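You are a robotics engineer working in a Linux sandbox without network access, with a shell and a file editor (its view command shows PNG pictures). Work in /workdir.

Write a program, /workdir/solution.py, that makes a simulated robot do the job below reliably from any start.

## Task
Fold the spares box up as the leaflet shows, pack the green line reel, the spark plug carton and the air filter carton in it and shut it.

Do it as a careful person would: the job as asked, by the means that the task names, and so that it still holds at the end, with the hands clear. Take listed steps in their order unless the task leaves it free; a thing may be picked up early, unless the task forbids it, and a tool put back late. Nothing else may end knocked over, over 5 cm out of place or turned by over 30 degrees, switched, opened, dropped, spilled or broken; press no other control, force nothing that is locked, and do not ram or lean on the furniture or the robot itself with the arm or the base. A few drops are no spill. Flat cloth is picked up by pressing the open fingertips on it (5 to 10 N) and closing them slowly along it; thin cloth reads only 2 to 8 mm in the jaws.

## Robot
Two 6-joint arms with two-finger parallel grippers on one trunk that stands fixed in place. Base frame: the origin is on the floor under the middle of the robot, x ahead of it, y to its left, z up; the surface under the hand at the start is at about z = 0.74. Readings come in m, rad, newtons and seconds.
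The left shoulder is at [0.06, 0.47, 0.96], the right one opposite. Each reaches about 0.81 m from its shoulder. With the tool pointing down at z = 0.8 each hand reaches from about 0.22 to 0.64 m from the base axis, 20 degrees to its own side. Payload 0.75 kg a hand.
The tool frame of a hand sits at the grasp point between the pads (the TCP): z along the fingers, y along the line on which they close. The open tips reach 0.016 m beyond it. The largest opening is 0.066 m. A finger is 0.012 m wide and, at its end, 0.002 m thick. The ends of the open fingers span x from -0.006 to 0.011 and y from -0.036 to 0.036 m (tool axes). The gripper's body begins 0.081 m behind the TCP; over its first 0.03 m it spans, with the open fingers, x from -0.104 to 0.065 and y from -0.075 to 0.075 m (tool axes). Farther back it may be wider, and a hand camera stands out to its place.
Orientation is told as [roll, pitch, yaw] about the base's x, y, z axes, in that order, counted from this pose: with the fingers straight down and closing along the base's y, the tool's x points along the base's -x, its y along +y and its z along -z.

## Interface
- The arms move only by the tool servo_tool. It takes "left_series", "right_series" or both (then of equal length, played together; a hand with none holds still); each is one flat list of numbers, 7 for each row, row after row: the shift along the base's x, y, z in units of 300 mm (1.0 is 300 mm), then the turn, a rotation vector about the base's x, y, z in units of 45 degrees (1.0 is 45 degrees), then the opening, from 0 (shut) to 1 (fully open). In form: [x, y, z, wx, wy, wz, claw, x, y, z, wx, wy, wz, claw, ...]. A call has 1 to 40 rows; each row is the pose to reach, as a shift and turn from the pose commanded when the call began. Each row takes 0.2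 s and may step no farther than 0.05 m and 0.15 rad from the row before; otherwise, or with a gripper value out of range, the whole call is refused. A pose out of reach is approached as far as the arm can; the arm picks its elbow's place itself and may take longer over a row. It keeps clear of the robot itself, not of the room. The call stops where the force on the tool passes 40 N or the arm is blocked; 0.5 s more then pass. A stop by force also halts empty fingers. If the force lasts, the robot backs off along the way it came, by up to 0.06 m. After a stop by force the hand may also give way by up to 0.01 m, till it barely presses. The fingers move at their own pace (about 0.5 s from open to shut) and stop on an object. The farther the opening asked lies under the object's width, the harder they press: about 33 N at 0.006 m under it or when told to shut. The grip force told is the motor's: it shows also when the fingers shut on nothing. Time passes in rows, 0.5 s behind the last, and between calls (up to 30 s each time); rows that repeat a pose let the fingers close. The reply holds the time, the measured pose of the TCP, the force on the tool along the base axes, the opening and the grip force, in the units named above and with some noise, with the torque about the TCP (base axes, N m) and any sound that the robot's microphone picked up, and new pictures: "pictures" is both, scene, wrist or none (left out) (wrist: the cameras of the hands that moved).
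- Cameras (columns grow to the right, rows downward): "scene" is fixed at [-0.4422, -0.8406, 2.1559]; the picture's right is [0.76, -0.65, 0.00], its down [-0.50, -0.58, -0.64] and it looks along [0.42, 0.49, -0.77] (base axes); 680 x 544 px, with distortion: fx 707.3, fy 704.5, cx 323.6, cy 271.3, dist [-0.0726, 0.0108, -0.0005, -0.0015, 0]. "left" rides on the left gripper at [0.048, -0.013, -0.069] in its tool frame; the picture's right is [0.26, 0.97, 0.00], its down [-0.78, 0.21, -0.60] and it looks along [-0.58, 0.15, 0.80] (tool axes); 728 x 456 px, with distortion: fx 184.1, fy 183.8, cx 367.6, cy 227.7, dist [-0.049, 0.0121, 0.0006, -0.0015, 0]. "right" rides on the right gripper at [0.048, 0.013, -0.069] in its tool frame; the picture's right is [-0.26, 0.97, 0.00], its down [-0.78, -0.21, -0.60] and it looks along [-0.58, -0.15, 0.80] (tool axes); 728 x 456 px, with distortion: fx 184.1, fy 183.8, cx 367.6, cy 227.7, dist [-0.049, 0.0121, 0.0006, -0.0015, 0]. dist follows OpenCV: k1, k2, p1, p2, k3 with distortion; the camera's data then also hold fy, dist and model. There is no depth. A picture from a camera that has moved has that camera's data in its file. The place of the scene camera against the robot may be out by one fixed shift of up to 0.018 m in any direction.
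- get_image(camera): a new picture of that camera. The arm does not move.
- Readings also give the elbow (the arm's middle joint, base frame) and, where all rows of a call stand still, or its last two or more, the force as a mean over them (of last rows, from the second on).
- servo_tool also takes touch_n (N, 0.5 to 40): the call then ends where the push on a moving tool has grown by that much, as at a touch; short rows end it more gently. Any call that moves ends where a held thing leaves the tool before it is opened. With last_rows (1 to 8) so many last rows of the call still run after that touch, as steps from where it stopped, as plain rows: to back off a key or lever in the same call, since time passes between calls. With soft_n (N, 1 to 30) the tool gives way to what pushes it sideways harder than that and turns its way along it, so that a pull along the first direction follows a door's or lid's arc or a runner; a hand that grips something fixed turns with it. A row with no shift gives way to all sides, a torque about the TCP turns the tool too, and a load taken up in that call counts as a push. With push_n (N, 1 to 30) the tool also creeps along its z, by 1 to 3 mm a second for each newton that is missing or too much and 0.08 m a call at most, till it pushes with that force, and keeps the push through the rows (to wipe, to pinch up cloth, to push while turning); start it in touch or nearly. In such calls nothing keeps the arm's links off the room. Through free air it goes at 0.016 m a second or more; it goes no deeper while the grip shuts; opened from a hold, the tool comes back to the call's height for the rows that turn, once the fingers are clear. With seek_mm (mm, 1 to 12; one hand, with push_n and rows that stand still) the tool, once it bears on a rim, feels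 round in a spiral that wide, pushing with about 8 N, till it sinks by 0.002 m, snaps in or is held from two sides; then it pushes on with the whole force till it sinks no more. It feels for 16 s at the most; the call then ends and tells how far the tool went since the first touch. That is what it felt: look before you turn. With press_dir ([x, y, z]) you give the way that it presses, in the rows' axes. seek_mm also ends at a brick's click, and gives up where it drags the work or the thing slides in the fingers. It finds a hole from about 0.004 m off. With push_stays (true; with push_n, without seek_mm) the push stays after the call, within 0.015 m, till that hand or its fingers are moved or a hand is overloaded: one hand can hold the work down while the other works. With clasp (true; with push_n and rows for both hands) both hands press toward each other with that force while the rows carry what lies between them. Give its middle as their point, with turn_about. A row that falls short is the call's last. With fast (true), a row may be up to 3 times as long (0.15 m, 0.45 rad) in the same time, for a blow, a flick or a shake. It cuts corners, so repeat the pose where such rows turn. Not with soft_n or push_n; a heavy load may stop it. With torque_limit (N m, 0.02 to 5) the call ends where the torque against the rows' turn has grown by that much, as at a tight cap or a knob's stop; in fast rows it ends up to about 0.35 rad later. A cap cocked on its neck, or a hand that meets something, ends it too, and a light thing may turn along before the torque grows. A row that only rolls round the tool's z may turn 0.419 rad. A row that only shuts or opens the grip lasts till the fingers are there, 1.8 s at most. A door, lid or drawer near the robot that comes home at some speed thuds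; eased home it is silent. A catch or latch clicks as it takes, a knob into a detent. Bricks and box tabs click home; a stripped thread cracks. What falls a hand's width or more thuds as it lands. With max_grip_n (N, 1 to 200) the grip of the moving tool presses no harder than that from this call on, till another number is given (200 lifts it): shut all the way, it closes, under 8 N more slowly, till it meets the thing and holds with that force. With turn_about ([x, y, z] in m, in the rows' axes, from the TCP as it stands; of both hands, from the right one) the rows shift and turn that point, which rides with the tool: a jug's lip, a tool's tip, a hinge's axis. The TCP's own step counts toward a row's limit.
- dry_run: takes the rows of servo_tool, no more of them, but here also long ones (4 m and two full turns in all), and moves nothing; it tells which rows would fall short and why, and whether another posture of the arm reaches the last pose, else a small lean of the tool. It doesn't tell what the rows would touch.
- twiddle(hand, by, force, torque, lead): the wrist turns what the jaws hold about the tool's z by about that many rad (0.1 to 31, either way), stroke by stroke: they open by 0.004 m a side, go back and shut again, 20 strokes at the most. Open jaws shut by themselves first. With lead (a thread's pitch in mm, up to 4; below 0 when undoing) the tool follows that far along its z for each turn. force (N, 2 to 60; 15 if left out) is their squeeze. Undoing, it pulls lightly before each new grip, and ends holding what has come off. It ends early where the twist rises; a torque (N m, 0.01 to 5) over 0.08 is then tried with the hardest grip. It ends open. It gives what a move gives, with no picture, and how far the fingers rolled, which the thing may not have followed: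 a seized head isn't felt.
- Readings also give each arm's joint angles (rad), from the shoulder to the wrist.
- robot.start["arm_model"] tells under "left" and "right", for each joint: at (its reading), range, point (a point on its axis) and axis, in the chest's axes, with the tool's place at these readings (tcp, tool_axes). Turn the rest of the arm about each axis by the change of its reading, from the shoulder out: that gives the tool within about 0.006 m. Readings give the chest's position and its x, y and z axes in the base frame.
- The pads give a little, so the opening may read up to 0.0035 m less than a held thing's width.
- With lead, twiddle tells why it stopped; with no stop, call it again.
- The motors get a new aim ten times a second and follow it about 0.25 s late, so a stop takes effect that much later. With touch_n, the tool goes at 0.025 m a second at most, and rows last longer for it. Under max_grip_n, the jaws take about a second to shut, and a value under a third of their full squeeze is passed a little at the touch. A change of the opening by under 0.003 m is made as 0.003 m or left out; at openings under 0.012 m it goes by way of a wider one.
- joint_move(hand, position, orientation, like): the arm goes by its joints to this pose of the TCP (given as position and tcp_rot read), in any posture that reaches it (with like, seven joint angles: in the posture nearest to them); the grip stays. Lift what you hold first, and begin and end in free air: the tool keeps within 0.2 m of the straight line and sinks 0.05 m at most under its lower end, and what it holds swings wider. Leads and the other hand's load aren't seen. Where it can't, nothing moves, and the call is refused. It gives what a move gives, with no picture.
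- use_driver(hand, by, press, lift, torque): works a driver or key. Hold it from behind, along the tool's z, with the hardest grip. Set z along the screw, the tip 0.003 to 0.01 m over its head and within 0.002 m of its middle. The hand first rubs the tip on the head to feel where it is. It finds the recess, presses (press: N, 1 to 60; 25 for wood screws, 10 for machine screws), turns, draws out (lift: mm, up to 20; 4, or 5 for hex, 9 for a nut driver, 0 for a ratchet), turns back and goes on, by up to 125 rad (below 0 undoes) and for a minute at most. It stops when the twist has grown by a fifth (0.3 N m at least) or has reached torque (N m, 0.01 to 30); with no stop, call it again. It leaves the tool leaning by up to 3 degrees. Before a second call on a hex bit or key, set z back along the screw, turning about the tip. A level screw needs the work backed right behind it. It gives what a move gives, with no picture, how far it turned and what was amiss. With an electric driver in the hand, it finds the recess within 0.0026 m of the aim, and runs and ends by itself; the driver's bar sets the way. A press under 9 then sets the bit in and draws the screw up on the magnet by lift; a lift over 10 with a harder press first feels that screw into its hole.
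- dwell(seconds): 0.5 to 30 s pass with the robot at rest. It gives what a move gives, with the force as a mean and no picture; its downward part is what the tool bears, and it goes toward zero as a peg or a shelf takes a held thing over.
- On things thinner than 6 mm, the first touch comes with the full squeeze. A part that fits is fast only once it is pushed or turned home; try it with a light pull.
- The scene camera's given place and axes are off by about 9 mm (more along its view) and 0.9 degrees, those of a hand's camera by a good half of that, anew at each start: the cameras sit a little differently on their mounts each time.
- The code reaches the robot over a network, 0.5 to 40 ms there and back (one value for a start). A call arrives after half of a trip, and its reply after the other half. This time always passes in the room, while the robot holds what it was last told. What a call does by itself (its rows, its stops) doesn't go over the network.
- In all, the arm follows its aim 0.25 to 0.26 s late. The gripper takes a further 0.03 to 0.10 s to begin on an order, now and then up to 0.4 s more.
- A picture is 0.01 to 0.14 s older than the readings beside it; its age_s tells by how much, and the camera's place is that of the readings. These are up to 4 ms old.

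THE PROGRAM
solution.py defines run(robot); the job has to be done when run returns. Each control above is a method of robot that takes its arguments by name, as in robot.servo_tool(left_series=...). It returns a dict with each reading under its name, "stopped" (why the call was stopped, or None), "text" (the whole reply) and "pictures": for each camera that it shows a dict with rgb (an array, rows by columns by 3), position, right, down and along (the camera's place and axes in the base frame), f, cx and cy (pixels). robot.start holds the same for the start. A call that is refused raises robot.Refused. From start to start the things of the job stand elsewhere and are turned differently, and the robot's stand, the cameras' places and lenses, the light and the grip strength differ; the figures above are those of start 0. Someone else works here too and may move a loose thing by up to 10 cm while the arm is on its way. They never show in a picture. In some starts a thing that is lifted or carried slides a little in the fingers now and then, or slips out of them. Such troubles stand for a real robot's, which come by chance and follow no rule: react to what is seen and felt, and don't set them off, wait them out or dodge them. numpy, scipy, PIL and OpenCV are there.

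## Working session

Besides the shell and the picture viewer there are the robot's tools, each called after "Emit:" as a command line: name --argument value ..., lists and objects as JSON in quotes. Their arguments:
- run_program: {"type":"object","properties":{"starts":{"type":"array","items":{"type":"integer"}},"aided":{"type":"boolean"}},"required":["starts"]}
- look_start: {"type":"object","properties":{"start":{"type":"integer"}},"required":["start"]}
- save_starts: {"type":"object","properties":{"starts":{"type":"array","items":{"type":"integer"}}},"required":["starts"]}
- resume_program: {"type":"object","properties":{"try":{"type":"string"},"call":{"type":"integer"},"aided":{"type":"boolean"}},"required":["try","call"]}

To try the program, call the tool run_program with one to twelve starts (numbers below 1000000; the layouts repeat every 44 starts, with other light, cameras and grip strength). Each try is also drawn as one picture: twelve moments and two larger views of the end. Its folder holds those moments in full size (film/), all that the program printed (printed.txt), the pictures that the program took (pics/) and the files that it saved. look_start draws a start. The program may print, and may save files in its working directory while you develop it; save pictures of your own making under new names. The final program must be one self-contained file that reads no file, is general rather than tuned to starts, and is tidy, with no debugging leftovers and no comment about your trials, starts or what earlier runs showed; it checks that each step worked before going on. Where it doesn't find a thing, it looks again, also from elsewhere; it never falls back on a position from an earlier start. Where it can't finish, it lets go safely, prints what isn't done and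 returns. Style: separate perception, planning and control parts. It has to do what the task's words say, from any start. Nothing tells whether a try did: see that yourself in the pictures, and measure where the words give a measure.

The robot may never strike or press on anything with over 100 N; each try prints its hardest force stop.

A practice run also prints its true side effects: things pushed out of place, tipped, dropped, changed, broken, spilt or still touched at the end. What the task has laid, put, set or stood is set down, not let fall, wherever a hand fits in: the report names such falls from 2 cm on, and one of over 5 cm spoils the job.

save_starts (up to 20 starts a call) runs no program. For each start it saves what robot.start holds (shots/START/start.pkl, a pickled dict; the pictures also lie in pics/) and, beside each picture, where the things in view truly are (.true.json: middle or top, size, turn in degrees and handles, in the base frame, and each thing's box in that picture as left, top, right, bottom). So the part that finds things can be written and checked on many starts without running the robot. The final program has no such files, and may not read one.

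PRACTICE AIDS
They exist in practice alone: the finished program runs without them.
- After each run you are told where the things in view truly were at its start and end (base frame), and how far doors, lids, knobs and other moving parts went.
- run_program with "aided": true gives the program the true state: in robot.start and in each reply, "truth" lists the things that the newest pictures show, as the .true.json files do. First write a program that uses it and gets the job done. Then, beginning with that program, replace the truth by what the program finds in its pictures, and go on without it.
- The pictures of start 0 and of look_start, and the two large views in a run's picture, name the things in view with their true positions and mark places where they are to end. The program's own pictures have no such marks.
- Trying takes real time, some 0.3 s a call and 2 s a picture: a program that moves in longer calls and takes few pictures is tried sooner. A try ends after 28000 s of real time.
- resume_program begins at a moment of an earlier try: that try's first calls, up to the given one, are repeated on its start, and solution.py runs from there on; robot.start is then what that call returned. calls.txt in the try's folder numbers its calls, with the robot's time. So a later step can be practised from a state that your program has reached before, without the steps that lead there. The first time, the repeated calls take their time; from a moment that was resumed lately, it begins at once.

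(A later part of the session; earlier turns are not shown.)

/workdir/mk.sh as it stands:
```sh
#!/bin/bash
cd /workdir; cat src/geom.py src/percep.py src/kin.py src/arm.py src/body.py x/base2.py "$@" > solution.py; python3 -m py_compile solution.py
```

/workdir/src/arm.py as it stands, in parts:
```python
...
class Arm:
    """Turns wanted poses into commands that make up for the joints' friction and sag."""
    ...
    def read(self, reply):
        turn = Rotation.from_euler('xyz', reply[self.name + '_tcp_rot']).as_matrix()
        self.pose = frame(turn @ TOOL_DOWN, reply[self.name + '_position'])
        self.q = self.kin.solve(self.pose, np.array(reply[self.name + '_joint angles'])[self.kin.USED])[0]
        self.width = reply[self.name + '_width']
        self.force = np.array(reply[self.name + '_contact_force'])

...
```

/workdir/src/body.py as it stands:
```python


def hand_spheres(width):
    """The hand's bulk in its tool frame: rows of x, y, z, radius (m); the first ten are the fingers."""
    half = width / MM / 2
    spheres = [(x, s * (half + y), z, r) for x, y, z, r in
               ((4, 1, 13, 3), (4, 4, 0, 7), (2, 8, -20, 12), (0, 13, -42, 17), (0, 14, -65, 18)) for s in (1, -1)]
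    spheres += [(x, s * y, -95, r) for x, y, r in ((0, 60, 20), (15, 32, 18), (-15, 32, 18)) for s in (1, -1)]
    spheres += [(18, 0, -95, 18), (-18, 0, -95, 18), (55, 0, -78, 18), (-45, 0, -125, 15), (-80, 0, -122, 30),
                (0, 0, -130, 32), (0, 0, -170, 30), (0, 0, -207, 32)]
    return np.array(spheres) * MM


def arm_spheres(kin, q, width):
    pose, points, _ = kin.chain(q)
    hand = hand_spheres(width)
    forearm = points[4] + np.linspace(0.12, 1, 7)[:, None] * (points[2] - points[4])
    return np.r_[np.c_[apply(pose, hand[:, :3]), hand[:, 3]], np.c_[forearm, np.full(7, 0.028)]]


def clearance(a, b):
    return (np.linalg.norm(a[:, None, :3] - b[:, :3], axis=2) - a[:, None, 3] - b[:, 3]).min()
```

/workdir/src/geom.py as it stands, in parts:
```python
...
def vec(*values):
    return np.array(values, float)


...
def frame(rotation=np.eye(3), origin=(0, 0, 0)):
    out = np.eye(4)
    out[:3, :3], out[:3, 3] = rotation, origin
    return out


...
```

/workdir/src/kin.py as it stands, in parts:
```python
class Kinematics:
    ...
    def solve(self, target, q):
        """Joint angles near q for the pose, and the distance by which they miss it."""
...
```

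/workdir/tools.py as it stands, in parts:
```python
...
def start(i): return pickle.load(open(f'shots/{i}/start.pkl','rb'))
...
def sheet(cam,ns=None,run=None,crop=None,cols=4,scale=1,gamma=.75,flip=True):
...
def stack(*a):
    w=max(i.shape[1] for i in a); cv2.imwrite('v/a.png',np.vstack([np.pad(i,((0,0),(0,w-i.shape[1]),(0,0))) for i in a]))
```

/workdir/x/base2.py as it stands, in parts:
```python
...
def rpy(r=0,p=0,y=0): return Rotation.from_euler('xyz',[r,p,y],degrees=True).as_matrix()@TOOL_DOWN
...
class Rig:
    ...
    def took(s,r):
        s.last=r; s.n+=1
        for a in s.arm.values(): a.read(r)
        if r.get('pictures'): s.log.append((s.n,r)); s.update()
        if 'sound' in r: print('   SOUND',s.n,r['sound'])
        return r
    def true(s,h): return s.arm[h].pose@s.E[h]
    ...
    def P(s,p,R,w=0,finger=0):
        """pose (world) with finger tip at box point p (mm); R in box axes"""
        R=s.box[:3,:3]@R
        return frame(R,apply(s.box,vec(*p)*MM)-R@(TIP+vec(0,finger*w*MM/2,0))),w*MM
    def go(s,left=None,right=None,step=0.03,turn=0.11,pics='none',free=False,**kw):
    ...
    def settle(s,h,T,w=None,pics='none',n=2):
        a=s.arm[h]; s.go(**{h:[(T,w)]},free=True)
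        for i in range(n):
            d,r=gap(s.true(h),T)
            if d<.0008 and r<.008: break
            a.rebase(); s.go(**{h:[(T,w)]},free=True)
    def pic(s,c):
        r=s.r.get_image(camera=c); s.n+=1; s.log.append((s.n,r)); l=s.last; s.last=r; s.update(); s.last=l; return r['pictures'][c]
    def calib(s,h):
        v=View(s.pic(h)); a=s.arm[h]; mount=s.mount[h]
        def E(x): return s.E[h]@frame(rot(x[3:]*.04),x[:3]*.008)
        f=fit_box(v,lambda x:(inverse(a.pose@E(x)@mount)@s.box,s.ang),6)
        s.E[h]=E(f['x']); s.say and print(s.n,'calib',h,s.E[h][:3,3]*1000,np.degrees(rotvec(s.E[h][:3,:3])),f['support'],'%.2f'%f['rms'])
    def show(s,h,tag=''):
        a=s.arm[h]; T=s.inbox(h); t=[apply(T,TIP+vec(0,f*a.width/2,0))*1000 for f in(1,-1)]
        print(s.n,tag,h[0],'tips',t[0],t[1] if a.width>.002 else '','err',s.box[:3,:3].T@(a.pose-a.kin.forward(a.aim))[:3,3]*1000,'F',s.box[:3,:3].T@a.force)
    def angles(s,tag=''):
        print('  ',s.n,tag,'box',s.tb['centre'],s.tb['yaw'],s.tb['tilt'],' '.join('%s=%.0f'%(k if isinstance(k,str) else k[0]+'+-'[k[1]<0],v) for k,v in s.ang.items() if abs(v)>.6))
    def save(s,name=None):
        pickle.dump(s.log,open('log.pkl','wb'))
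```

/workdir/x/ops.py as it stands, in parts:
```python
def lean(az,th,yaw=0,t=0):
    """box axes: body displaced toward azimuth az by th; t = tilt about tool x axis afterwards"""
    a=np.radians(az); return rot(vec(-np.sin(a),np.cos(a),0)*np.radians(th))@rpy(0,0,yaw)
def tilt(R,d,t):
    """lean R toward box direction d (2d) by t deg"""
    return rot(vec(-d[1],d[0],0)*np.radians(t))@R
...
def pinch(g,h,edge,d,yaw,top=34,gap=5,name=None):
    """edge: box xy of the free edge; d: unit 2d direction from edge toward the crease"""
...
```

View /workdir/start0/pics/000_scene.png

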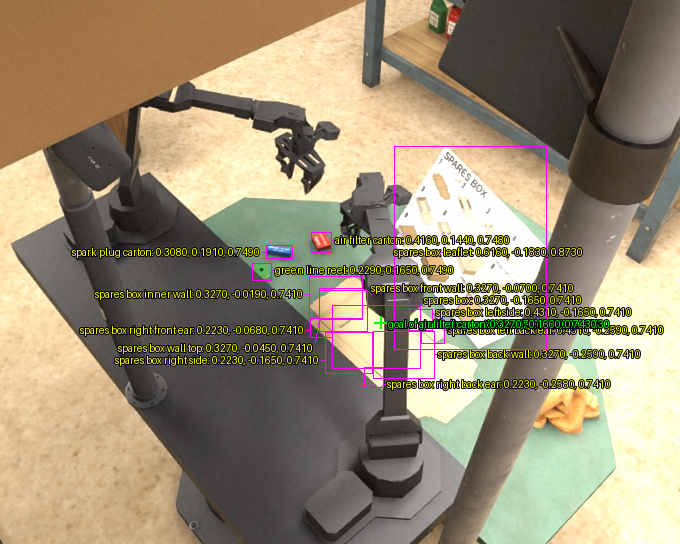

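View /workdir/runs/021_start8/film.png

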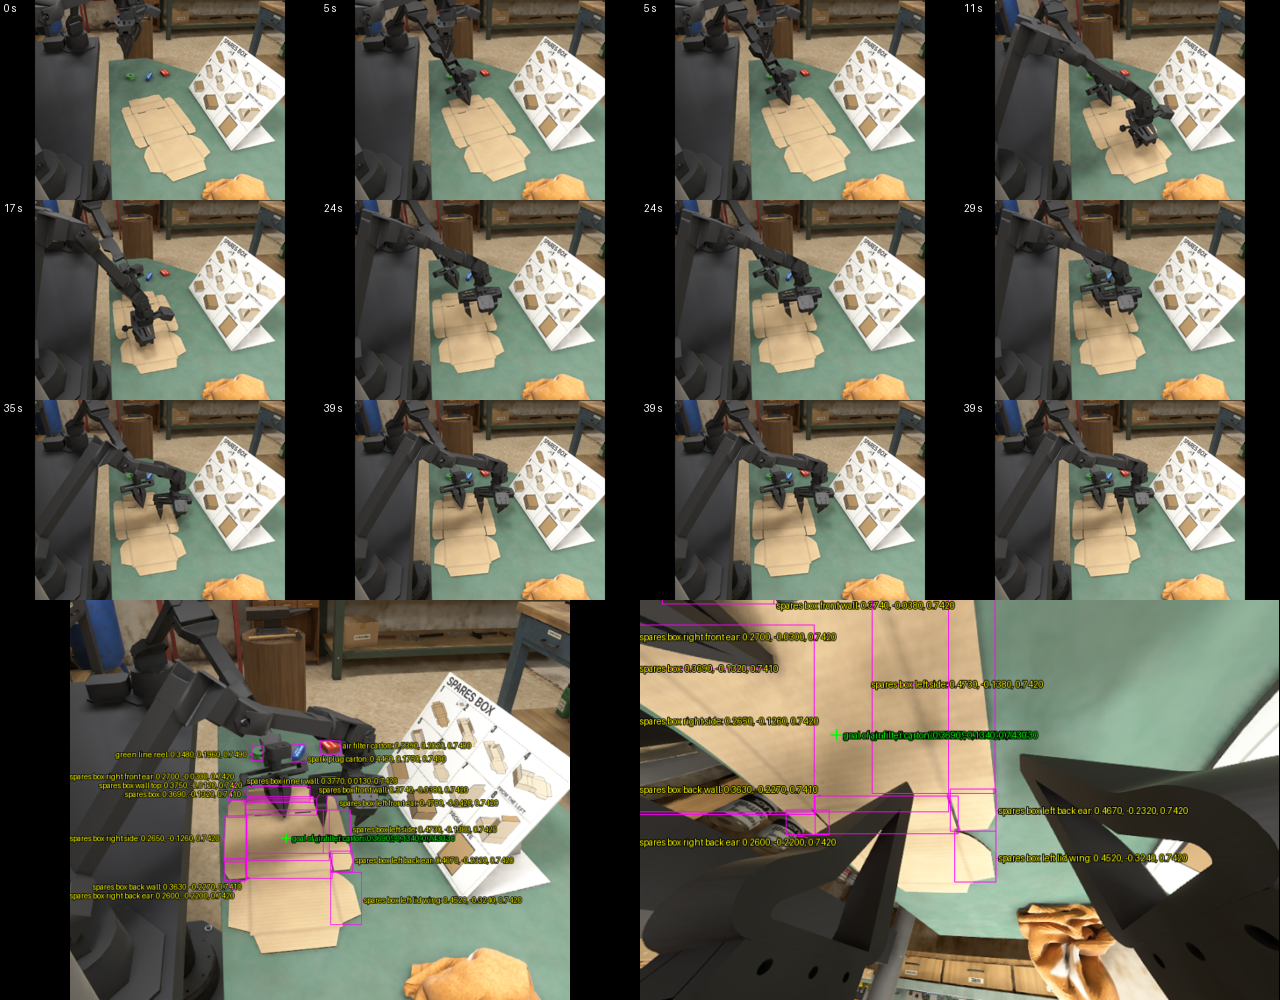

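```bash
cd /workdir; ls v pics; python3 -c "
import json
t=json.load(open('shots/8/pics/000_scene.true.json'))
for x in t['things']: print(x)
print({k:v for k,v in t.items() if k!='things'})
"
```

```text
pics:

v:
a.png
b.png
c.png
d.png
{'name': 'spares box', 'centre': [0.425, -0.163, 0.741], 'size': [0.163, 0.143, 0.003], 'yaw': -169.0, 'tilt': 0, 'foot_top_z': [0.74, 0.743], 'box': [267, 287, 401, 373]}
{'name': 'green line reel', 'centre': [0.348, 0.196, 0.749], 'size': [0.048, 0.048, 0.018], 'yaw': -109.0, 'tilt': 0, 'foot_top_z': [0.74, 0.758], 'box': [247, 198, 272, 218]}
{'name': 'spares box inside', 'top': [0.425, -0.165, 0.743], 'size': [0.136, 0.106], 'yaw': -169.0}
{'name': 'spark plug carton', 'centre': [0.446, 0.175, 0.749], 'size': [0.066, 0.019, 0.019], 'yaw': -116.0, 'tilt': 0, 'foot_top_z': [0.74, 0.759], 'box': [301, 196, 320, 222]}
{'name': 'air filter carton', 'centre': [0.539, 0.202, 0.748], 'size': [0.05, 0.038, 0.017], 'yaw': -74.0, 'tilt': 0, 'foot_top_z': [0.74, 0.757], 'box': [340, 188, 367, 210]}
{'name': 'spares box inner wall', 'centre': [0.397, -0.02, 0.741], 'handles': [[0.394, -0.007, 0.741]], 'moves': 'turns', 'axis': [0.98, 0.19, 0.0], 'pivot': [0.401, -0.042, 0.741], 'now': 0.0, 'shut_open': [90.0, 0.0], 'box': [254, 257, 348, 290]}
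{'name': 'spares box right side', 'centre': [0.323, -0.183, 0.741], 'moves': 'turns', 'axis': [-0.19, 0.98, 0.0], 'pivot': [0.345, -0.179, 0.741], 'now': 0.0, 'shut_open': [90.0, 0.0], 'box': [240, 311, 296, 380]}
{'name': 'spares box right front ear', 'centre': [0.304, -0.088, 0.741], 'handles': [[0.304, -0.066, 0.741]], 'moves': 'turns', 'axis': [0.98, 0.19, 0.0], 'pivot': [0.309, -0.116, 0.741], 'now': -0.0, 'shut_open': [90.0, 0.0], 'box': [235, 290, 266, 317]}
{'name': 'spares box wall top', 'centre': [0.402, -0.045, 0.741], 'moves': 'turns', 'axis': [0.98, 0.19, 0.0], 'pivot': [0.403, -0.049, 0.741], 'now': -0.0, 'shut_open': [90.0, 0.0], 'box': [260, 270, 349, 292]}
{'name': 'spares box front wall', 'centre': [0.407, -0.071, 0.741], 'moves': 'turns', 'axis': [0.98, 0.19, 0.0], 'pivot': [0.411, -0.093, 0.741], 'now': -0.0, 'shut_open': [90.0, 0.0], 'box': [259, 271, 362, 310]}
{'name': 'spares box right back ear', 'centre': [0.341, -0.275, 0.741], 'handles': [[0.349, -0.293, 0.741]], 'moves': 'turns', 'axis': [-0.98, -0.19, 0.0], 'pivot': [0.335, -0.25, 0.741], 'now': 0.0, 'shut_open': [90.0, 0.0], 'box': [267, 371, 307, 405]}
{'name': 'spares box left front ear', 'centre': [0.509, -0.048, 0.741], 'handles': [[0.495, -0.028, 0.741]], 'moves': 'turns', 'axis': [0.98, 0.19, 0.0], 'pivot': [0.515, -0.076, 0.741], 'now': -0.0, 'shut_open': [90.0, 0.0], 'box': [350, 264, 386, 288]}
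{'name': 'spares box back wall', 'centre': [0.443, -0.256, 0.741], 'moves': 'turns', 'axis': [-0.98, -0.19, 0.0], 'pivot': [0.439, -0.234, 0.741], 'now': -0.0, 'shut_open': [90.0, 0.0], 'box': [297, 343, 416, 396]}
{'name': 'spares box left side', 'centre': [0.527, -0.143, 0.741], 'moves': 'turns', 'axis': [0.19, -0.98, 0.0], 'pivot': [0.505, -0.148, 0.741], 'now': 0.0, 'shut_open': [90.0, 0.0], 'box': [363, 282, 427, 343]}
{'name': 'spares box right lid wing', 'centre': [0.369, -0.364, 0.741], 'handles': [[0.359, -0.376, 0.741]], 'moves': 'turns', 'axis': [-0.19, 0.98, 0.0], 'pivot': [0.385, -0.358, 0.741], 'now': 0.0, 'shut_open': [90.0, 0.0], 'box': [297, 397, 347, 470]}
{'name': 'spares box left back ear', 'centre': [0.545, -0.235, 0.741], 'handles': [[0.54, -0.256, 0.741]], 'moves': 'turns', 'axis': [-0.98, -0.19, 0.0], 'pivot': [0.541, -0.21, 0.741], 'now': 0.0, 'shut_open': [90.0, 0.0], 'box': [402, 335, 437, 365]}
{'time_s': 0.0}
```

```bash
cd /workdir; python3 -c "
import cv2
im=cv2.imread('runs/021_start8/film/11_39s.png'); print(im.shape)
im=cv2.imread('shots/8/pics/000_scene.png')
c=im[90:420,400:680]; c=cv2.resize(c,None,fx=3.5,fy=3.5,interpolation=cv2.INTER_CUBIC); cv2.imwrite('v/a.png',c)
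"; cat rect.py | head -30
```

```text
(400, 640, 3)
from tools import *
ims=[]
for i in [8,15,24]:
    d=start(i); cam=d['pictures']['scene']; b=truth(i)['spares box']
    a=np.radians(b['yaw']-180); c=np.array(b['centre'])
    U,V=np.meshgrid(np.arange(-150,150,.5),np.arange(200,-320,-.5))
    P=np.stack([c[0]+(U*np.cos(a)-V*np.sin(a))/1000,c[1]+(U*np.sin(a)+V*np.cos(a))/1000,0*U+.743],-1)
    m=project(cam,P).astype(np.float32)
    im=cv2.remap(cam['rgb'][...,::-1],m[...,0],m[...,1],cv2.INTER_CUBIC)
    for u in range(-150,150,50): cv2.line(im,((u+150)*2,0),((u+150)*2,1040),(255,0,0),1); cv2.putText(im,str(u),((u+150)*2,12),0,.5,(0,0,255))
    for v in range(-300,200,50): cv2.line(im,(0,(200-v)*2),(600,(200-v)*2),(255,0,0),1); cv2.putText(im,str(v),(0,(200-v)*2),0,.5,(0,0,255))
    ims.append(im)
cv2.imwrite('v/a.png',grid(ims,3))
# part table in box frame
import collections
acc=collections.defaultdict(list)
for i in range(44):
    th=truth(i); b=th['spares box']; 
    if 'spares box front wall' not in th: continue
    if 'spares box right side' in th and 'spares box left side' in th:
        d=np.array(th['spares box left side']['centre'])-th['spares box right side']['centre']; a=np.arctan2(d[1],d[0])
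    else: continue
    R=np.array([[np.cos(a),np.sin(a),0],[-np.sin(a),np.cos(a),0],[0,0,1]])
    for n,t in th.items():
        if 'pivot' in t: acc[n].append(np.r_[R@(np.array(t['pivot'])-b['centre']),R@(np.array(t['centre'])-b['centre']),R@(np.array(t.get('handles',[b['centre']])[0])-b['centre'])][[0,1,3,4,6,7]])
for n,v in acc.items(): print(n,len(v),np.round(np.mean(v,0)*1000,1))
```

View /workdir/v/a.png

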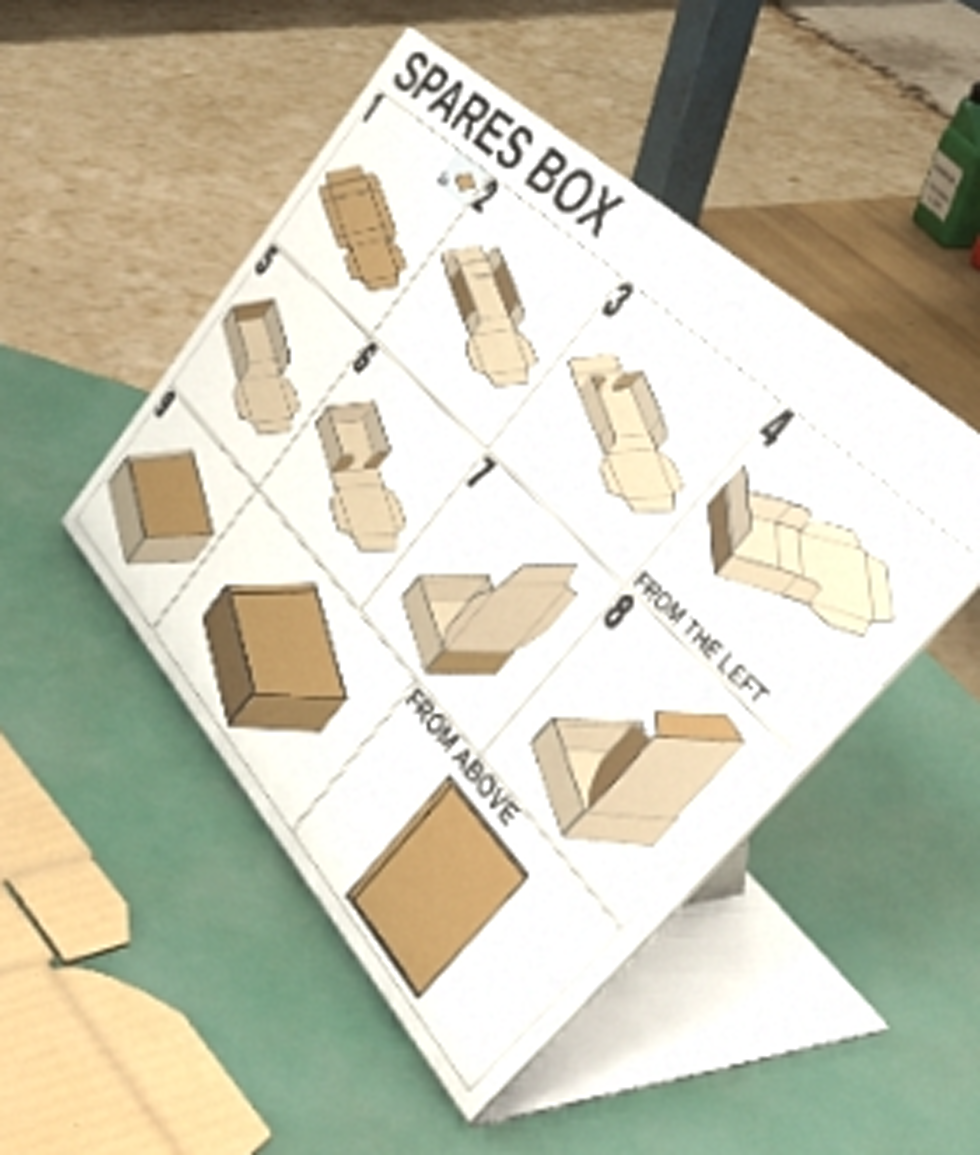

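```bash
cd /workdir; cat runs/021_start8/calls.txt | sed -n 15,24p | cut -c1-150
cat > x/e9.py <<'E'
def run(robot):
    g=Rig(robot,8)
    g.go(left=[g.P((0,200,120),lean(100,20,-80),66)])
    g.go(right=[g.P((60,-20,70),rpy(0,0,-90),66)],pics='wrist')
    for s in (1,-1):
        for k in range(4):
            a=np.radians(g.ang['side',s])
            if a>np.radians(36): break
            pinch(g,'right',(s*(81.5+45.5*np.cos(a)),0),(-s,0),-90,top=44)
    g.pic('scene'); g.save()
E
./mk.sh x/ops.py x/e9.py
```

```text
15 16.9 s servo_tool
16 17.8 s servo_tool
17 18.9 s servo_tool
18 19.9 s servo_tool
19 19.9 s get_image
20 23.7 s servo_tool
21 25.2 s servo_tool
22 25.2 s get_image
23 26.2 s servo_tool
24 27.1 s servo_tool
```

Emit:
resume_program --try "021_start8" --call 19 --aided true

```text
start 8: the program crashed; ended at 36 s after 16 calls; force stops 0; side effects: spares box left side is still touched; picture: runs/022_start8/film.png
truly, at the start (base frame, m): spares box middle [0.425, -0.163, 0.741], turned -169.0 degrees; green line reel middle [0.348, 0.196, 0.749], turned -109.0 degrees; spares box inside top [0.425, -0.165, 0.743], turned -169.0 degrees; spark plug carton middle [0.446, 0.175, 0.749], turned -116.0 degrees; air filter carton middle [0.539, 0.202, 0.748], turned -74.0 degrees; spares box inner wall middle [0.397, -0.02, 0.741], turned to 0.0 degrees (shut 90.0, open 0.0); spares box right side middle [0.323, -0.183, 0.741], turned to 0.0 degrees (shut 90.0, open 0.0); spares box right front ear middle [0.304, -0.088, 0.741], turned to -0.0 degrees (shut 90.0, open 0.0); spares box wall top middle [0.402, -0.045, 0.741], turned to -0.0 degrees (shut 90.0, open 0.0); spares box front wall middle [0.407, -0.071, 0.741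], turned to -0.0 degrees (shut 90.0, open 0.0); spares box right back ear middle [0.341, -0.275, 0.741], turned to 0.0 degrees (shut 90.0, open 0.0); spares box left front ear middle [0.509, -0.048, 0.741], turned to -0.0 degrees (shut 90.0, open 0.0); spares box back wall middle [0.443, -0.256, 0.741], turned to -0.0 degrees (shut 90.0, open 0.0); spares box left side middle [0.527, -0.143, 0.741], turned to 0.0 degrees (shut 90.0, open 0.0); spares box right lid wing middle [0.369, -0.364, 0.741], turned to 0.0 degrees (shut 90.0, open 0.0); spares box left back ear middle [0.545, -0.235, 0.741], turned to 0.0 degrees (shut 90.0, open 0.0)
truly, at the end (base frame, m): spares box middle [0.369, -0.118, 0.741], turned -179.0 degrees; green line reel middle [0.348, 0.196, 0.749], turned -109.0 degrees; spares box inside top [0.369, -0.12, 0.743], turned -179.0 degrees; spark plug carton middle [0.446, 0.175, 0.749], turned -116.0 degrees; air filter carton middle [0.539, 0.202, 0.748], turned -74.0 degrees; spares box left side middle [0.473, -0.116, 0.742], turned to 2.2 degrees (shut 90.0, open 0.0); spares box left back ear middle [0.476, -0.209, 0.742], turned to 0.0 degrees (shut 90.0, open 0.0); spares box left front ear middle [0.471, -0.019, 0.742], turned to 0.0 degrees (shut 90.0, open 0.0); spares box back wall middle [0.372, -0.213, 0.742], turned to 0.0 degrees (shut 90.0, open 0.0); spares box front wall middle [0.367, -0.024, 0.742], turned to 0.0 degrees (shut 90.0, open 0.0); spares box inner wall middle [0.366, 0.027, 0.742], turned to 0.0 degrees (shut 90.0, open 0.0); spares box wall top middle [0.366, 0.002, 0.742], turned to 0.1 degrees (shut 90.0, open 0.0); spares box left lid wing middle [0.468, -0.302, 0.742], turned to 0.1 degrees (shut 90.0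, open 0.0); spares box right front ear middle [0.263, -0.024, 0.742], turned to 0.0 degrees (shut 90.0, open 0.0); spares box lid middle [0.374, -0.302, 0.742], turned to -0.0 degrees (shut 90.0, open 0.0); spares box right side middle [0.265, -0.121, 0.742], turned to 0.0 degrees (shut 90.0, open 0.0)
truly, parts that move: spares box inner wall turns from 90 (shut) to 0 (open) degrees: 0 at the start, 0 to 0 on the way, 0 at the end; spares box right side turns from 90 (shut) to 0 (open) degrees: 0 at the start, 0 to 0 on the way, 0 at the end; spares box right front ear turns from 90 (shut) to 0 (open) degrees: -0 at the start, -0 to -0 on the way, 0 at the end; spares box wall top turns from 90 (shut) to 0 (open) degrees: -0 at the start, -0 to 0.1 on the way, 0.1 at the end; spares box front wall turns from 90 (shut) to 0 (open) degrees: -0 at the start, -0 to -0 on the way, 0 at the end; spares box right back ear turns from 90 (shut) to 0 (open) degrees: 0 at the start, 0 to 0 on the way, 0 at the end; spares box left front ear turns from 90 (shut) to 0 (open) degrees: -0 at the start, -0 to -0 on the way, 0 at the end; spares box back wall turns from 90 (shut) to 0 (open) degrees: -0 at the start, -0 to -0 on the way, 0 at the end
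14 down r tips [130.6  -0.7  -0.9] [65.4 -0.6  2. ] err [-1.  -0.6  8. ] F [-8.9 -8.2 10.8]
   IK miss right 0.008
   IK miss right 0.038
Traceback (most recent call last):
  File "solution.py", line 590, in run
    pinch(g,'right',(s*(81.5+45.5*np.cos(a)),0),(-s,0),-90,top=44)
    ~~~~~^^^^^^^^^^^^^^^^^^^^^^^^^^^^^^^^^^^^^^^^^^^^^^^^^^^^^^^^^
  File "solution.py", line 555, in pinch
    b=g.box; g.go(**{h:[(g.P((*I,-6),R(t),w-t/20,f)[0],0) for t in np.arange(4,top+1,6)]},turn=.2,pics='wrist'); g.angles('pinch w %.1f -> %.1f'%(w,g.arm[h].width*1000)); g.box=b
             ~~~~^^^^^^^^^^^^^^^^^^^^^^^^^^^^^^^^^^^^^^^^^^^^^^^^^^^^^^^^^^^^^^^^^^^^^^^^^^^^^^^^^^^^^^^^^^^^^^
  File "solution.py", line 475, in go
    s.took(s.r.servo_tool(pictures=pics if k+40>=n else 'none',**args,**kw))
           ~~~~~~~~~~~~~~^^^^^^^^^^^^^^^^^^^^^^^^^^^^^^^^^^^^^^^^^^^^^^^^^^
Refused: row 7 steps farther than a row can; nothing moved
```

```bash
cd /workdir; cat > lib.py <<'E'
import sys
for f in ['src/geom.py','src/percep.py','src/kin.py','src/arm.py','src/body.py','x/base2.py','x/ops.py']: exec(open('/workdir/'+f).read())
E
cat > t9.py <<'E'
exec(open('lib.py').read())
s0=pickle.load(open('shots/8/start.pkl','rb'))
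np.set_printoptions(precision=2)
for h in ('left','right'):
    a=Arm(h,s0); print(h,a.kin.limits.T, a.q)
a=Arm('right',s0)
for yaw in (-90,90):
  for x,d in ((.436,-1),(.304,1)):
    q=a.q
    for y in np.linspace(0,yaw,10): q,_=a.kin.solve(frame(rpy(0,0,y),(x,-.12,.76)),q)
    for t in (0,15,30,40,50):
        q,m=a.kin.solve(frame(tilt(rpy(0,0,yaw),(d,0),t),(x,-.12,.76)),q); print(yaw,x,t,q,round(m,3))
E
python3 t9.py
```

```text
left [[-3.05 -1.82  0.03 -3.05 -1.83 -3.05]
 [ 3.05  1.22  3.11  3.05  2.2   3.05]] [0.75 0.29 1.43 0.   1.44 0.74]
right [[-3.05 -1.82  0.03 -3.05 -1.83 -3.05]
 [ 3.05  1.22  3.11  3.05  2.2   3.05]] [ 0.89  0.22  1.3  -0.    1.65  0.89]
-90 0.436 0 [0.75 0.82 1.31 0.   1.01 2.32] 0.0
-90 0.436 15 [ 0.82  0.73  1.52 -0.29  0.72  2.59] 0.0
-90 0.436 30 [ 0.9   0.7   1.68 -0.81  0.57  3.05] 0.007
-90 0.436 40 [ 0.95  0.71  1.75 -1.23  0.59  3.05] 0.051
-90 0.436 50 [ 1.    0.75  1.8  -1.55  0.7   3.05] 0.085
-90 0.304 0 [0.96 0.6  1.78 0.   0.77 2.53] 0.0
-90 0.304 15 [0.87 0.68 1.62 0.23 1.02 2.3 ] 0.0
-90 0.304 30 [0.79 0.81 1.45 0.38 1.29 2.18] 0.0
-90 0.304 40 [0.75 0.91 1.32 0.46 1.47 2.15] 0.0
-90 0.304 50 [0.72 1.02 1.18 0.53 1.66 2.14] 0.0
90 0.436 0 [ 0.75  0.82  1.31 -0.    1.01 -0.82] 0.0
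90 0.436 15 [ 0.82  0.73  1.52 -0.29  0.73 -0.55] 0.0
90 0.436 30 [ 0.9   0.7   1.68 -0.81  0.57 -0.01] 0.0
90 0.436 40 [ 0.96  0.71  1.75 -1.23  0.59  0.42] 0.0
90 0.436 50 [ 1.    0.75  1.8  -1.55  0.7   0.76] 0.0
90 0.304 0 [ 0.96  0.6   1.77 -0.    0.77 -0.61] 0.0
90 0.304 15 [ 0.87  0.69  1.62  0.23  1.02 -0.84] 0.0
90 0.304 30 [ 0.79  0.81  1.45  0.38  1.29 -0.96] 0.0
90 0.304 40 [ 0.75  0.91  1.32  0.46  1.47 -1.  ] 0.0
90 0.304 50 [ 0.72  1.02  1.18  0.53  1.66 -1.01] 0.0
```

```bash
cd /workdir
cat > x/e9.py <<'E'
def run(robot):
    g=Rig(robot,8)
    g.go(left=[g.P((0,280,160),lean(100,20,-80),66)])
    g.go(right=[g.P((60,-20,70),rpy(0,0,90),66)],pics='wrist')
    for s in (1,-1):
        for k in range(4):
            a=np.radians(g.ang['side',s])
            if a>np.radians(36): break
            pinch(g,'right',(s*(81.5+45.5*np.cos(a)),0),(-s,0),90,top=46)
    g.pic('scene'); g.save()
E
./mk.sh x/ops.py x/e9.py
```

```text
(no output)
```

Emit:
resume_program --try "021_start8" --call 19 --aided true

```text
start 8: the program ran to its end; ended at 83 s after 55 calls; force stops 0; side effects: none; picture: runs/023_start8/film.png
truly, at the start (base frame, m): spares box middle [0.425, -0.163, 0.741], turned -169.0 degrees; green line reel middle [0.348, 0.196, 0.749], turned -109.0 degrees; spares box inside top [0.425, -0.165, 0.743], turned -169.0 degrees; spark plug carton middle [0.446, 0.175, 0.749], turned -116.0 degrees; air filter carton middle [0.539, 0.202, 0.748], turned -74.0 degrees; spares box inner wall middle [0.397, -0.02, 0.741], turned to 0.0 degrees (shut 90.0, open 0.0); spares box right side middle [0.323, -0.183, 0.741], turned to 0.0 degrees (shut 90.0, open 0.0); spares box right front ear middle [0.304, -0.088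, 0.741], turned to -0.0 degrees (shut 90.0, open 0.0); spares box wall top middle [0.402, -0.045, 0.741], turned to -0.0 degrees (shut 90.0, open 0.0); spares box front wall middle [0.407, -0.071, 0.741], turned to -0.0 degrees (shut 90.0, open 0.0); spares box right back ear middle [0.341, -0.275, 0.741], turned to 0.0 degrees (shut 90.0, open 0.0); spares box left front ear middle [0.509, -0.048, 0.741], turned to -0.0 degrees (shut 90.0, open 0.0); spares box back wall middle [0.443, -0.256, 0.741], turned to -0.0 degrees (shut 90.0, open 0.0); spares box left side middle [0.527, -0.143, 0.741], turned to 0.0 degrees (shut 90.0, open 0.0); spares box right lid wing middle [0.369, -0.364, 0.741], turned to 0.0 degrees (shut 90.0, open 0.0); spares box left back ear middle [0.545, -0.235, 0.741], turned to 0.0 degrees (shut 90.0, open 0.0)
truly, at the end (base frame, m): spares box middle [0.307, -0.113, 0.742], turned -172.0 degrees; green line reel middle [0.348, 0.196, 0.749], turned -109.0 degrees; spares box inside top [0.307, -0.114, 0.743], turned -172.0 degrees; spark plug carton middle [0.446, 0.175, 0.749], turned -116.0 degrees; air filter carton middle [0.539, 0.202, 0.748], turned -74.0 degrees; spares box right side middle [0.204, -0.127, 0.742], turned to 0.0 degrees (shut 90.0, open 0.0); spares box right front ear middle [0.191, -0.031, 0.742], turned to 0.0 degrees (shut 90.0, open 0.0); spares box right back ear middle [0.218, -0.22, 0.742], turned to 0.0 degrees (shut 90.0, open 0.0); spares box front wall middle [0.294, -0.019, 0.742], turned to 0.0 degrees (shut 90.0, open 0.0); spares box back wall middle [0.321, -0.206, 0.742], turned to -0.0 degrees (shut 90.0, open 0.0); spares box wall top middle [0.29, 0.006, 0.742], turned to 0.1 degrees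 (shut 90.0, open 0.0); spares box inner wall middle [0.287, 0.032, 0.742], turned to -0.0 degrees (shut 90.0, open 0.0); spares box left side middle [0.41, -0.098, 0.742], turned to 0.3 degrees (shut 90.0, open 0.0); spares box right lid wing middle [0.241, -0.31, 0.742], turned to 0.0 degrees (shut 90.0, open 0.0); spares box left front ear middle [0.396, -0.002, 0.742], turned to 0.0 degrees (shut 90.0, open 0.0); spares box lid middle [0.333, -0.294, 0.741], turned to -0.0 degrees (shut 90.0, open 0.0)
truly, parts that move: spares box inner wall turns from 90 (shut) to 0 (open) degrees: 0 at the start, 0 to 0 on the way, -0 at the end; spares box right side turns from 90 (shut) to 0 (open) degrees: 0 at the start, 0 to 0 on the way, 0 at the end; spares box right front ear turns from 90 (shut) to 0 (open) degrees: -0 at the start, -0 to -0 on the way, 0 at the end; spares box wall top turns from 90 (shut) to 0 (open) degrees: -0 at the start, -0 to 0.1 on the way, 0.1 at the end; spares box front wall turns from 90 (shut) to 0 (open) degrees: -0 at the start, -0 to 0.1 on the way, 0 at the end; spares box right back ear turns from 90 (shut) to 0 (open) degrees: 0 at the start, 0 to 0.1 on the way, 0 at the end; spares box left front ear turns from 90 (shut) to 0 (open) degrees: -0 at the start, -0 to -0 on the way, 0 at the end; spares box back wall turns from 90 (shut) to 0 (open) degrees: -0 at the start, -0 to -0 on the way, -0 at the end
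14 down r tips [66.5  0.2  4.2] [132.3   0.3   1.5] err [ 0.4  0.2 10.3] F [-7.  -4.7 10.3]
   16 pinch w 58.0 -> 34.0 box [0.37, -0.114, 0.742] -178.0 0 
   18 released box [0.356, -0.118, 0.742] -177.0 0 
25 down r tips [67.6  1.7  4.6] [133.4   1.9   2.3] err [ 1.4  1.8 10.9] F [-6.5 -7.8 14.9]
   27 pinch w 58.3 -> 31.2 box [0.359, -0.112, 0.742] -177.0 0 
   29 released box [0.34, -0.116, 0.742] -175.0 0 
37 down r tips [66.5 -0.2  5.3] [132.1  -0.5   2.5] err [ 0.4 -0.3 11.3] F [-7.1 -5.9 18.1]
   39 pinch w 59.5 -> 18.1 box [0.343, -0.11, 0.742] -175.0 0 
   41 released box [0.324, -0.114, 0.742] -174.0 0 
50 down r tips [67.7  1.4  3.8] [133.6   1.7   1.4] err [ 1.5  1.4 10.1] F [-6.5 -5.1 11. ]
   52 pinch w 57.4 -> 18.6 box [0.325, -0.11, 0.742] -173.0 0 
   54 released box [0.307, -0.113, 0.742] -172.0 0 
   REACH 55  row 8 (row 8: the arm would meet the robot's body; short by 0.019 m and 0.0 rad)
```

```bash
cd /workdir; cat t4.py; python3 t4.py; python3 -c "
from tools import *
stack(sheet('right',[8,11,16,18,22,27],cols=3,crop=(140,20,620,380)))"
```

```text
import sys
from tools import *
for f in('geom','percep','kin','arm'): exec(open(f'src/{f}.py').read())
exec(open('x/base2.py').read())
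run=sys.argv[1] if len(sys.argv)>1 and sys.argv[1].startswith('runs') else lastrun()
h='left' if 'left' in sys.argv else 'right'
s0=start(int(run.split('start')[1])); a=Arm(h,s0); v=View(s0['pictures'][h]); mount,q=fit_mount(v,inverse(a.pose)@v.pose,.066)
g=Rig.__new__(Rig); g.ang={}; E=np.eye(4)
for n,r in pickle.load(open(run+'/log.pkl','rb')):
    g.last=r; g.update()
    if h not in r['pictures'] or h+'_position' not in r: continue
    a.read(r); v=View(r['pictures'][h])
    def EE(x): return E@frame(rot(x[3:]*.04),x[:3]*.008)
    f=fit_box(v,lambda x:(inverse(a.pose@EE(x)@mount)@g.box,g.ang),6)
    if not f: continue
    E=EE(f['x']); T=inverse(g.box)@a.pose@E
    print(n,'tips',*[apply(T,TIP+vec(0,s*a.width/2,0))*1000 for s in(1,-1)],'E',E[:3,3]*1000,np.degrees(rotvec(E[:3,:3])),f['support'],'%.2f'%f['rms'],'sd',np.sqrt(np.diag(f['spread']))[:3]*8)
4 tips [ 23.6 -20.3  63. ] [ 89.4 -20.5  64.7] E [-2.   0.7  0.3] [1.8 0.2 0.1] 119 0.39 sd [1.  0.9 0.4]
16 tips [63.4  7.1  7.4] [87.9  7.1 30.9] E [-8.   6.8 -6.3] [-0.2 -1.7 -0.5] 78 0.29 sd [2.2 1.  4.1]
18 tips [81.4 -2.  56. ] [147.2  -3.7  57.3] E [-2.2  0.8 -1.9] [2.2 1.2 0.3] 81 0.29 sd [2.2 0.8 3.2]
27 tips [61.7  4.9  5.2] [84.1  5.2 26.9] E [-7.7  8.  -8.3] [-0.1 -0.9 -0.3] 75 0.29 sd [2.3 1.2 4.2]
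29 tips [82.4 -2.9 51.7] [148.3  -4.4  52.3] E [-2.5  0.9 -2.4] [ 2.1  1.5 -0. ] 82 0.32 sd [2.1 0.7 3.1]
39 tips [65.1  4.2  7.4] [78.2  4.4 19.9] E [-9.   8.7 -7.9] [-0.3 -0.9 -0.4] 60 0.45 sd [3.5 1.2 4.5]
41 tips [82.8 -3.8 49.4] [148.7  -5.   49.7] E [-2.6  0.7 -2.2] [2.1 1.3 0.3] 81 0.32 sd [2.1 0.7 3. ]
52 tips [67.4  4.6 12. ] [80.7  4.7 25. ] E [-9.   8.5 -8.4] [-0.2 -1.  -0.8] 65 0.43 sd [2.4 1.1 4.5]
54 tips [84.7 -4.8 55.4] [150.6  -6.5  56.2] E [-2.4  0.8 -2.3] [2.3 1.3 0.2] 79 0.43 sd [2.3 1.  3.5]
```

View /workdir/v/a.png

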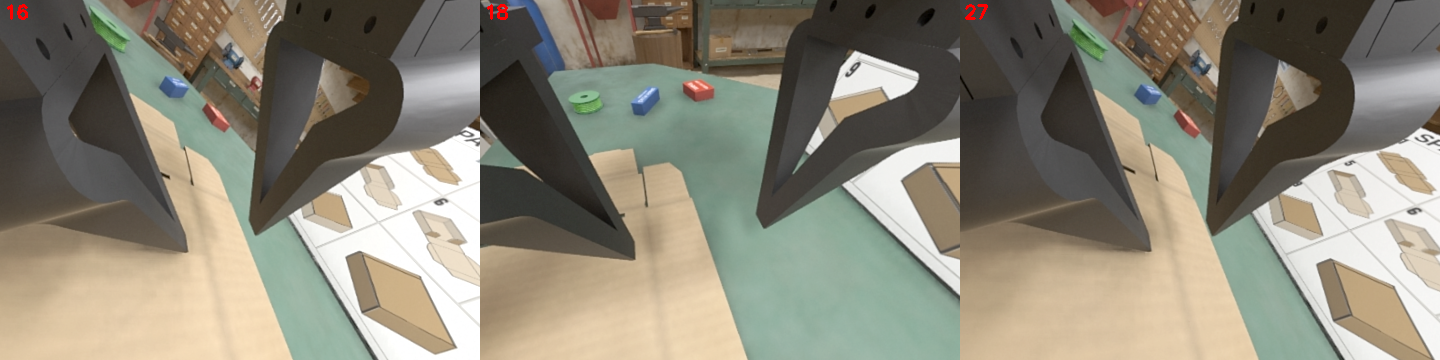

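```bash
cd /workdir; cat > x/e9.py <<'E'
def run(robot):
    g=Rig(robot,8); h='right'; a=g.arm[h]
    g.go(left=[g.P((0,280,160),lean(100,20,-80),66)])
    g.go(right=[g.P((60,-60,90),rpy(0,0,90),66)],pics='wrist'); g.say=True; g.calib(h); g.calib(h)
    d=vec(-1,0); R0=rpy(0,0,90); f=1; R=lambda t: tilt(R0,d,t); I=vec(127,0)+d*62
    for t0 in (-2.5,-4,-5.5,-7):
        g.settle(h,*g.P((*I,14),R(t0),66,f))
        z=-7+max(0,-t0-2.4)*1.15
        g.go(right=[g.P((*I,z),R(t0),66,f)],step=.004,pics='wrist'); g.show(h,'down %.1f'%t0); b=g.box; out=[]
        def rec(): out.append('w%.1f a%.1f F%.0f |'%(a.width*1000,g.ang['side',1],a.force[2])); g.box=b
        a.opening=0
        g.go(right=[(g.P((*I,z),R(t0),61,f)[0],0)]*2+[(g.P((*I,-7),R(t),60,f)[0],0) for t in np.linspace(t0,0,4)[1:]],max_grip_n=6,pics='wrist'); rec()
        g.go(right=[(g.P((*I,-7),R(t),a.width*1000,f)[0],0) for t in (3,6)],pics='wrist'); rec()
        g.took(robot.dwell(seconds=2)); g.pic(h); rec()
        print('  ',*out)
        w=a.width*1000; a.opening=a.width
        g.go(right=[(g.P((*I,15),R(6),w,f)[0],a.width),g.P((*I,20),R(0),66,f)],max_grip_n=200,pics='wrist'); g.angles()
    g.save()
E
./mk.sh x/ops.py x/e9.py
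```

```text
(no output)
```

Emit:
resume_program --try "021_start8" --call 19 --aided true

```text
start 8: the program ran to its end; ended at 70 s after 42 calls; force stops 0; side effects: none; picture: runs/024_start8/film.png
truly, at the start (base frame, m): spares box middle [0.425, -0.163, 0.741], turned -169.0 degrees; green line reel middle [0.348, 0.196, 0.749], turned -109.0 degrees; spares box inside top [0.425, -0.165, 0.743], turned -169.0 degrees; spark plug carton middle [0.446, 0.175, 0.749], turned -116.0 degrees; air filter carton middle [0.539, 0.202, 0.748], turned -74.0 degrees; spares box inner wall middle [0.397, -0.02, 0.741], turned to 0.0 degrees (shut 90.0, open 0.0); spares box right side middle [0.323, -0.183, 0.741], turned to 0.0 degrees (shut 90.0, open 0.0); spares box right front ear middle [0.304, -0.088, 0.741], turned to -0.0 degrees (shut 90.0, open 0.0); spares box wall top middle [0.402, -0.045, 0.741], turned to -0.0 degrees (shut 90.0, open 0.0); spares box front wall middle [0.407, -0.071, 0.741], turned to -0.0 degrees (shut 90.0, open 0.0); spares box right back ear middle [0.341, -0.275, 0.741], turned to 0.0 degrees (shut 90.0, open 0.0); spares box left front ear middle [0.509, -0.048, 0.741], turned to -0.0 degrees (shut 90.0, open 0.0); spares box back wall middle [0.443, -0.256, 0.741], turned to -0.0 degrees (shut 90.0, open 0.0); spares box left side middle [0.527, -0.143, 0.741], turned to 0.0 degrees (shut 90.0, open 0.0); spares box right lid wing middle [0.369, -0.364, 0.741], turned to 0.0 degrees (shut 90.0, open 0.0); spares box left back ear middle [0.545, -0.235, 0.741], turned to 0.0 degrees (shut 90.0, open 0.0)
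truly, at the end (base frame, m): spares box middle [0.374, -0.114, 0.742], turned -179.0 degrees; green line reel middle [0.348, 0.196, 0.749], turned -109.0 degrees; spares box inside top [0.375, -0.116, 0.743], turned -179.0 degrees; spark plug carton middle [0.446, 0.175, 0.749], turned -116.0 degrees; air filter carton middle [0.539, 0.202, 0.748], turned -74.0 degrees; spares box left side middle [0.479, -0.112, 0.742], turned to 0.0 degrees (shut 90.0, open 0.0); spares box left back ear middle [0.48, -0.205, 0.742], turned to 0.1 degrees (shut 90.0, open 0.0); spares box left front ear middle [0.476, -0.015, 0.742], turned to 0.0 degrees (shut 90.0, open 0.0); spares box back wall middle [0.377, -0.208, 0.742], turned to -0.0 degrees (shut 90.0, open 0.0); spares box front wall middle [0.372, -0.02, 0.742], turned to 0.0 degrees (shut 90.0, open 0.0); spares box wall top middle [0.372, 0.006, 0.742], turned to 0.1 degrees (shut 90.0, open 0.0); spares box inner wall middle [0.371, 0.032, 0.742], turned to -0.0 degrees (shut 90.0, open 0.0); spares box left lid wing middle [0.472, -0.298, 0.742], turned to 0.1 degrees (shut 90.0, open 0.0); spares box right side middle [0.27, -0.116, 0.742], turned to 0.0 degrees (shut 90.0, open 0.0); spares box lid middle [0.378, -0.297, 0.742], turned to 0.0 degrees (shut 90.0, open 0.0); spares box right back ear middle [0.273, -0.21, 0.742], turned to 0.0 degrees (shut 90.0, open 0.0)
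truly, parts that move: spares box inner wall turns from 90 (shut) to 0 (open) degrees: 0 at the start, 0 to 0 on the way, -0 at the end; spares box right side turns from 90 (shut) to 0 (open) degrees: 0 at the start, 0 to 0 on the way, 0 at the end; spares box right front ear turns from 90 (shut) to 0 (open) degrees: -0 at the start, -0 to -0 on the way, 0 at the end; spares box wall top turns from 90 (shut) to 0 (open) degrees: -0 at the start, -0 to 0.1 on the way, 0.1 at the end; spares box front wall turns from 90 (shut) to 0 (open) degrees: -0 at the start, -0 to 0.1 on the way, 0 at the end; spares box right back ear turns from 90 (shut) to 0 (open) degrees: 0 at the start, 0 to 0 on the way, 0 at the end; spares box left front ear turns from 90 (shut) to 0 (open) degrees: -0 at the start, -0 to -0 on the way, 0 at the end; spares box back wall turns from 90 (shut) to 0 (open) degrees: -0 at the start, -0 to -0 on the way, -0 at the end
5 calib right [-4.9 -0.1 -0.2] [ 1.6  0.7 -0. ] 156 0.44
6 calib right [-5.3 -0.4 -0.4] [ 1.6  0.7 -0. ] 156 0.43
10 down -2.5 r tips [65.3  0.8  3.4] [131.1   1.2   0.9] err [ 2.2  1.9 10.4] F [-6.4 -6.5 11.4]
   w61.0 a3.5 F9 | w49.0 a0.0 F1 | w12.5 a0.0 F0 |
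   15  box [0.375, -0.116, 0.742] -179.0 0 
19 down -4.0 r tips [65.6  0.4  4.8] [129.8   0.6   0.3] err [-0.2  0.5 10. ] F [-10.3  -9.7  14.1]
   w58.1 a4.4 F6 | w46.7 a0.0 F3 | w9.9 a0.0 F0 |
   24  box [0.381, -0.114, 0.742] -179.0 0 
28 down -5.5 r tips [66.3 -1.3  6.8] [130.2  -1.2   0.5] err [ 0.4 -1.1 10.3] F [-12.8 -11.   15.1]
   w48.8 a3.5 F6 | w31.2 a0.7 F6 | w0.0 a0.7 F0 |
   33  box [0.378, -0.115, 0.742] -179.0 0 
37 down -7.0 r tips [66.1 -0.8  8.3] [128.9  -1.    0.6] err [-0.3 -0.8 10.2] F [-4.5 -5.  16.7]
   w48.3 a5.7 F7 | w35.5 a0.2 F4 | w0.0 a0.2 F0 |
   42  box [0.374, -0.114, 0.742] -179.0 0
```

```bash
cd /workdir; cat > x/e9.py <<'E'
def run(robot):
    g=Rig(robot,8); h='right'; a=g.arm[h]
    g.go(left=[g.P((0,280,160),lean(100,20,-80),66)])
    g.go(right=[g.P((60,-60,90),rpy(0,0,90),66)],pics='wrist'); g.calib(h)
    d=vec(-1,0); R0=rpy(0,0,90); f=1; R=lambda t: tilt(R0,d,t); I=vec(127,0)+d*62
    for t0,N,D in ((-4,3,-7),(-4,6,-16),(-4,3,-16),(-4,1.5,-16),(-6,2,-12)):
        g.settle(h,*g.P((*I,14),R(t0),66,f))
        z=D+max(0,-t0-2.4)*1.15
        g.go(right=[g.P((*I,z),R(t0),66,f)],step=.004); b=g.box; out=['%s F%.0f:'%((t0,N,D),a.force[2])]
        def rec(): out.append('w%.1f a%.1f F%.0f |'%(a.width*1000,g.ang['side',1],a.force[2])); g.box=b
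        a.opening=0
        g.go(right=[(g.P((*I,z),R(t0),61,f)[0],0)]*2+[(g.P((*I,D),R(t),60,f)[0],0) for t in np.linspace(t0,0,4)[1:]],max_grip_n=N,pics='wrist'); rec()
        g.go(right=[(g.P((*I,D),R(t),a.width*1000,f)[0],0) for t in (3,6)],pics='wrist'); rec()
        g.took(robot.dwell(seconds=2)); g.pic(h); rec()
        print('  ',*out)
        w=a.width*1000; a.opening=a.width
        g.go(right=[(g.P((*I,15),R(6),w,f)[0],a.width),g.P((*I,20),R(0),66,f)],max_grip_n=200,pics='wrist'); g.angles()
    g.save()
E
./mk.sh x/ops.py x/e9.py
```

```text
(no output)
```

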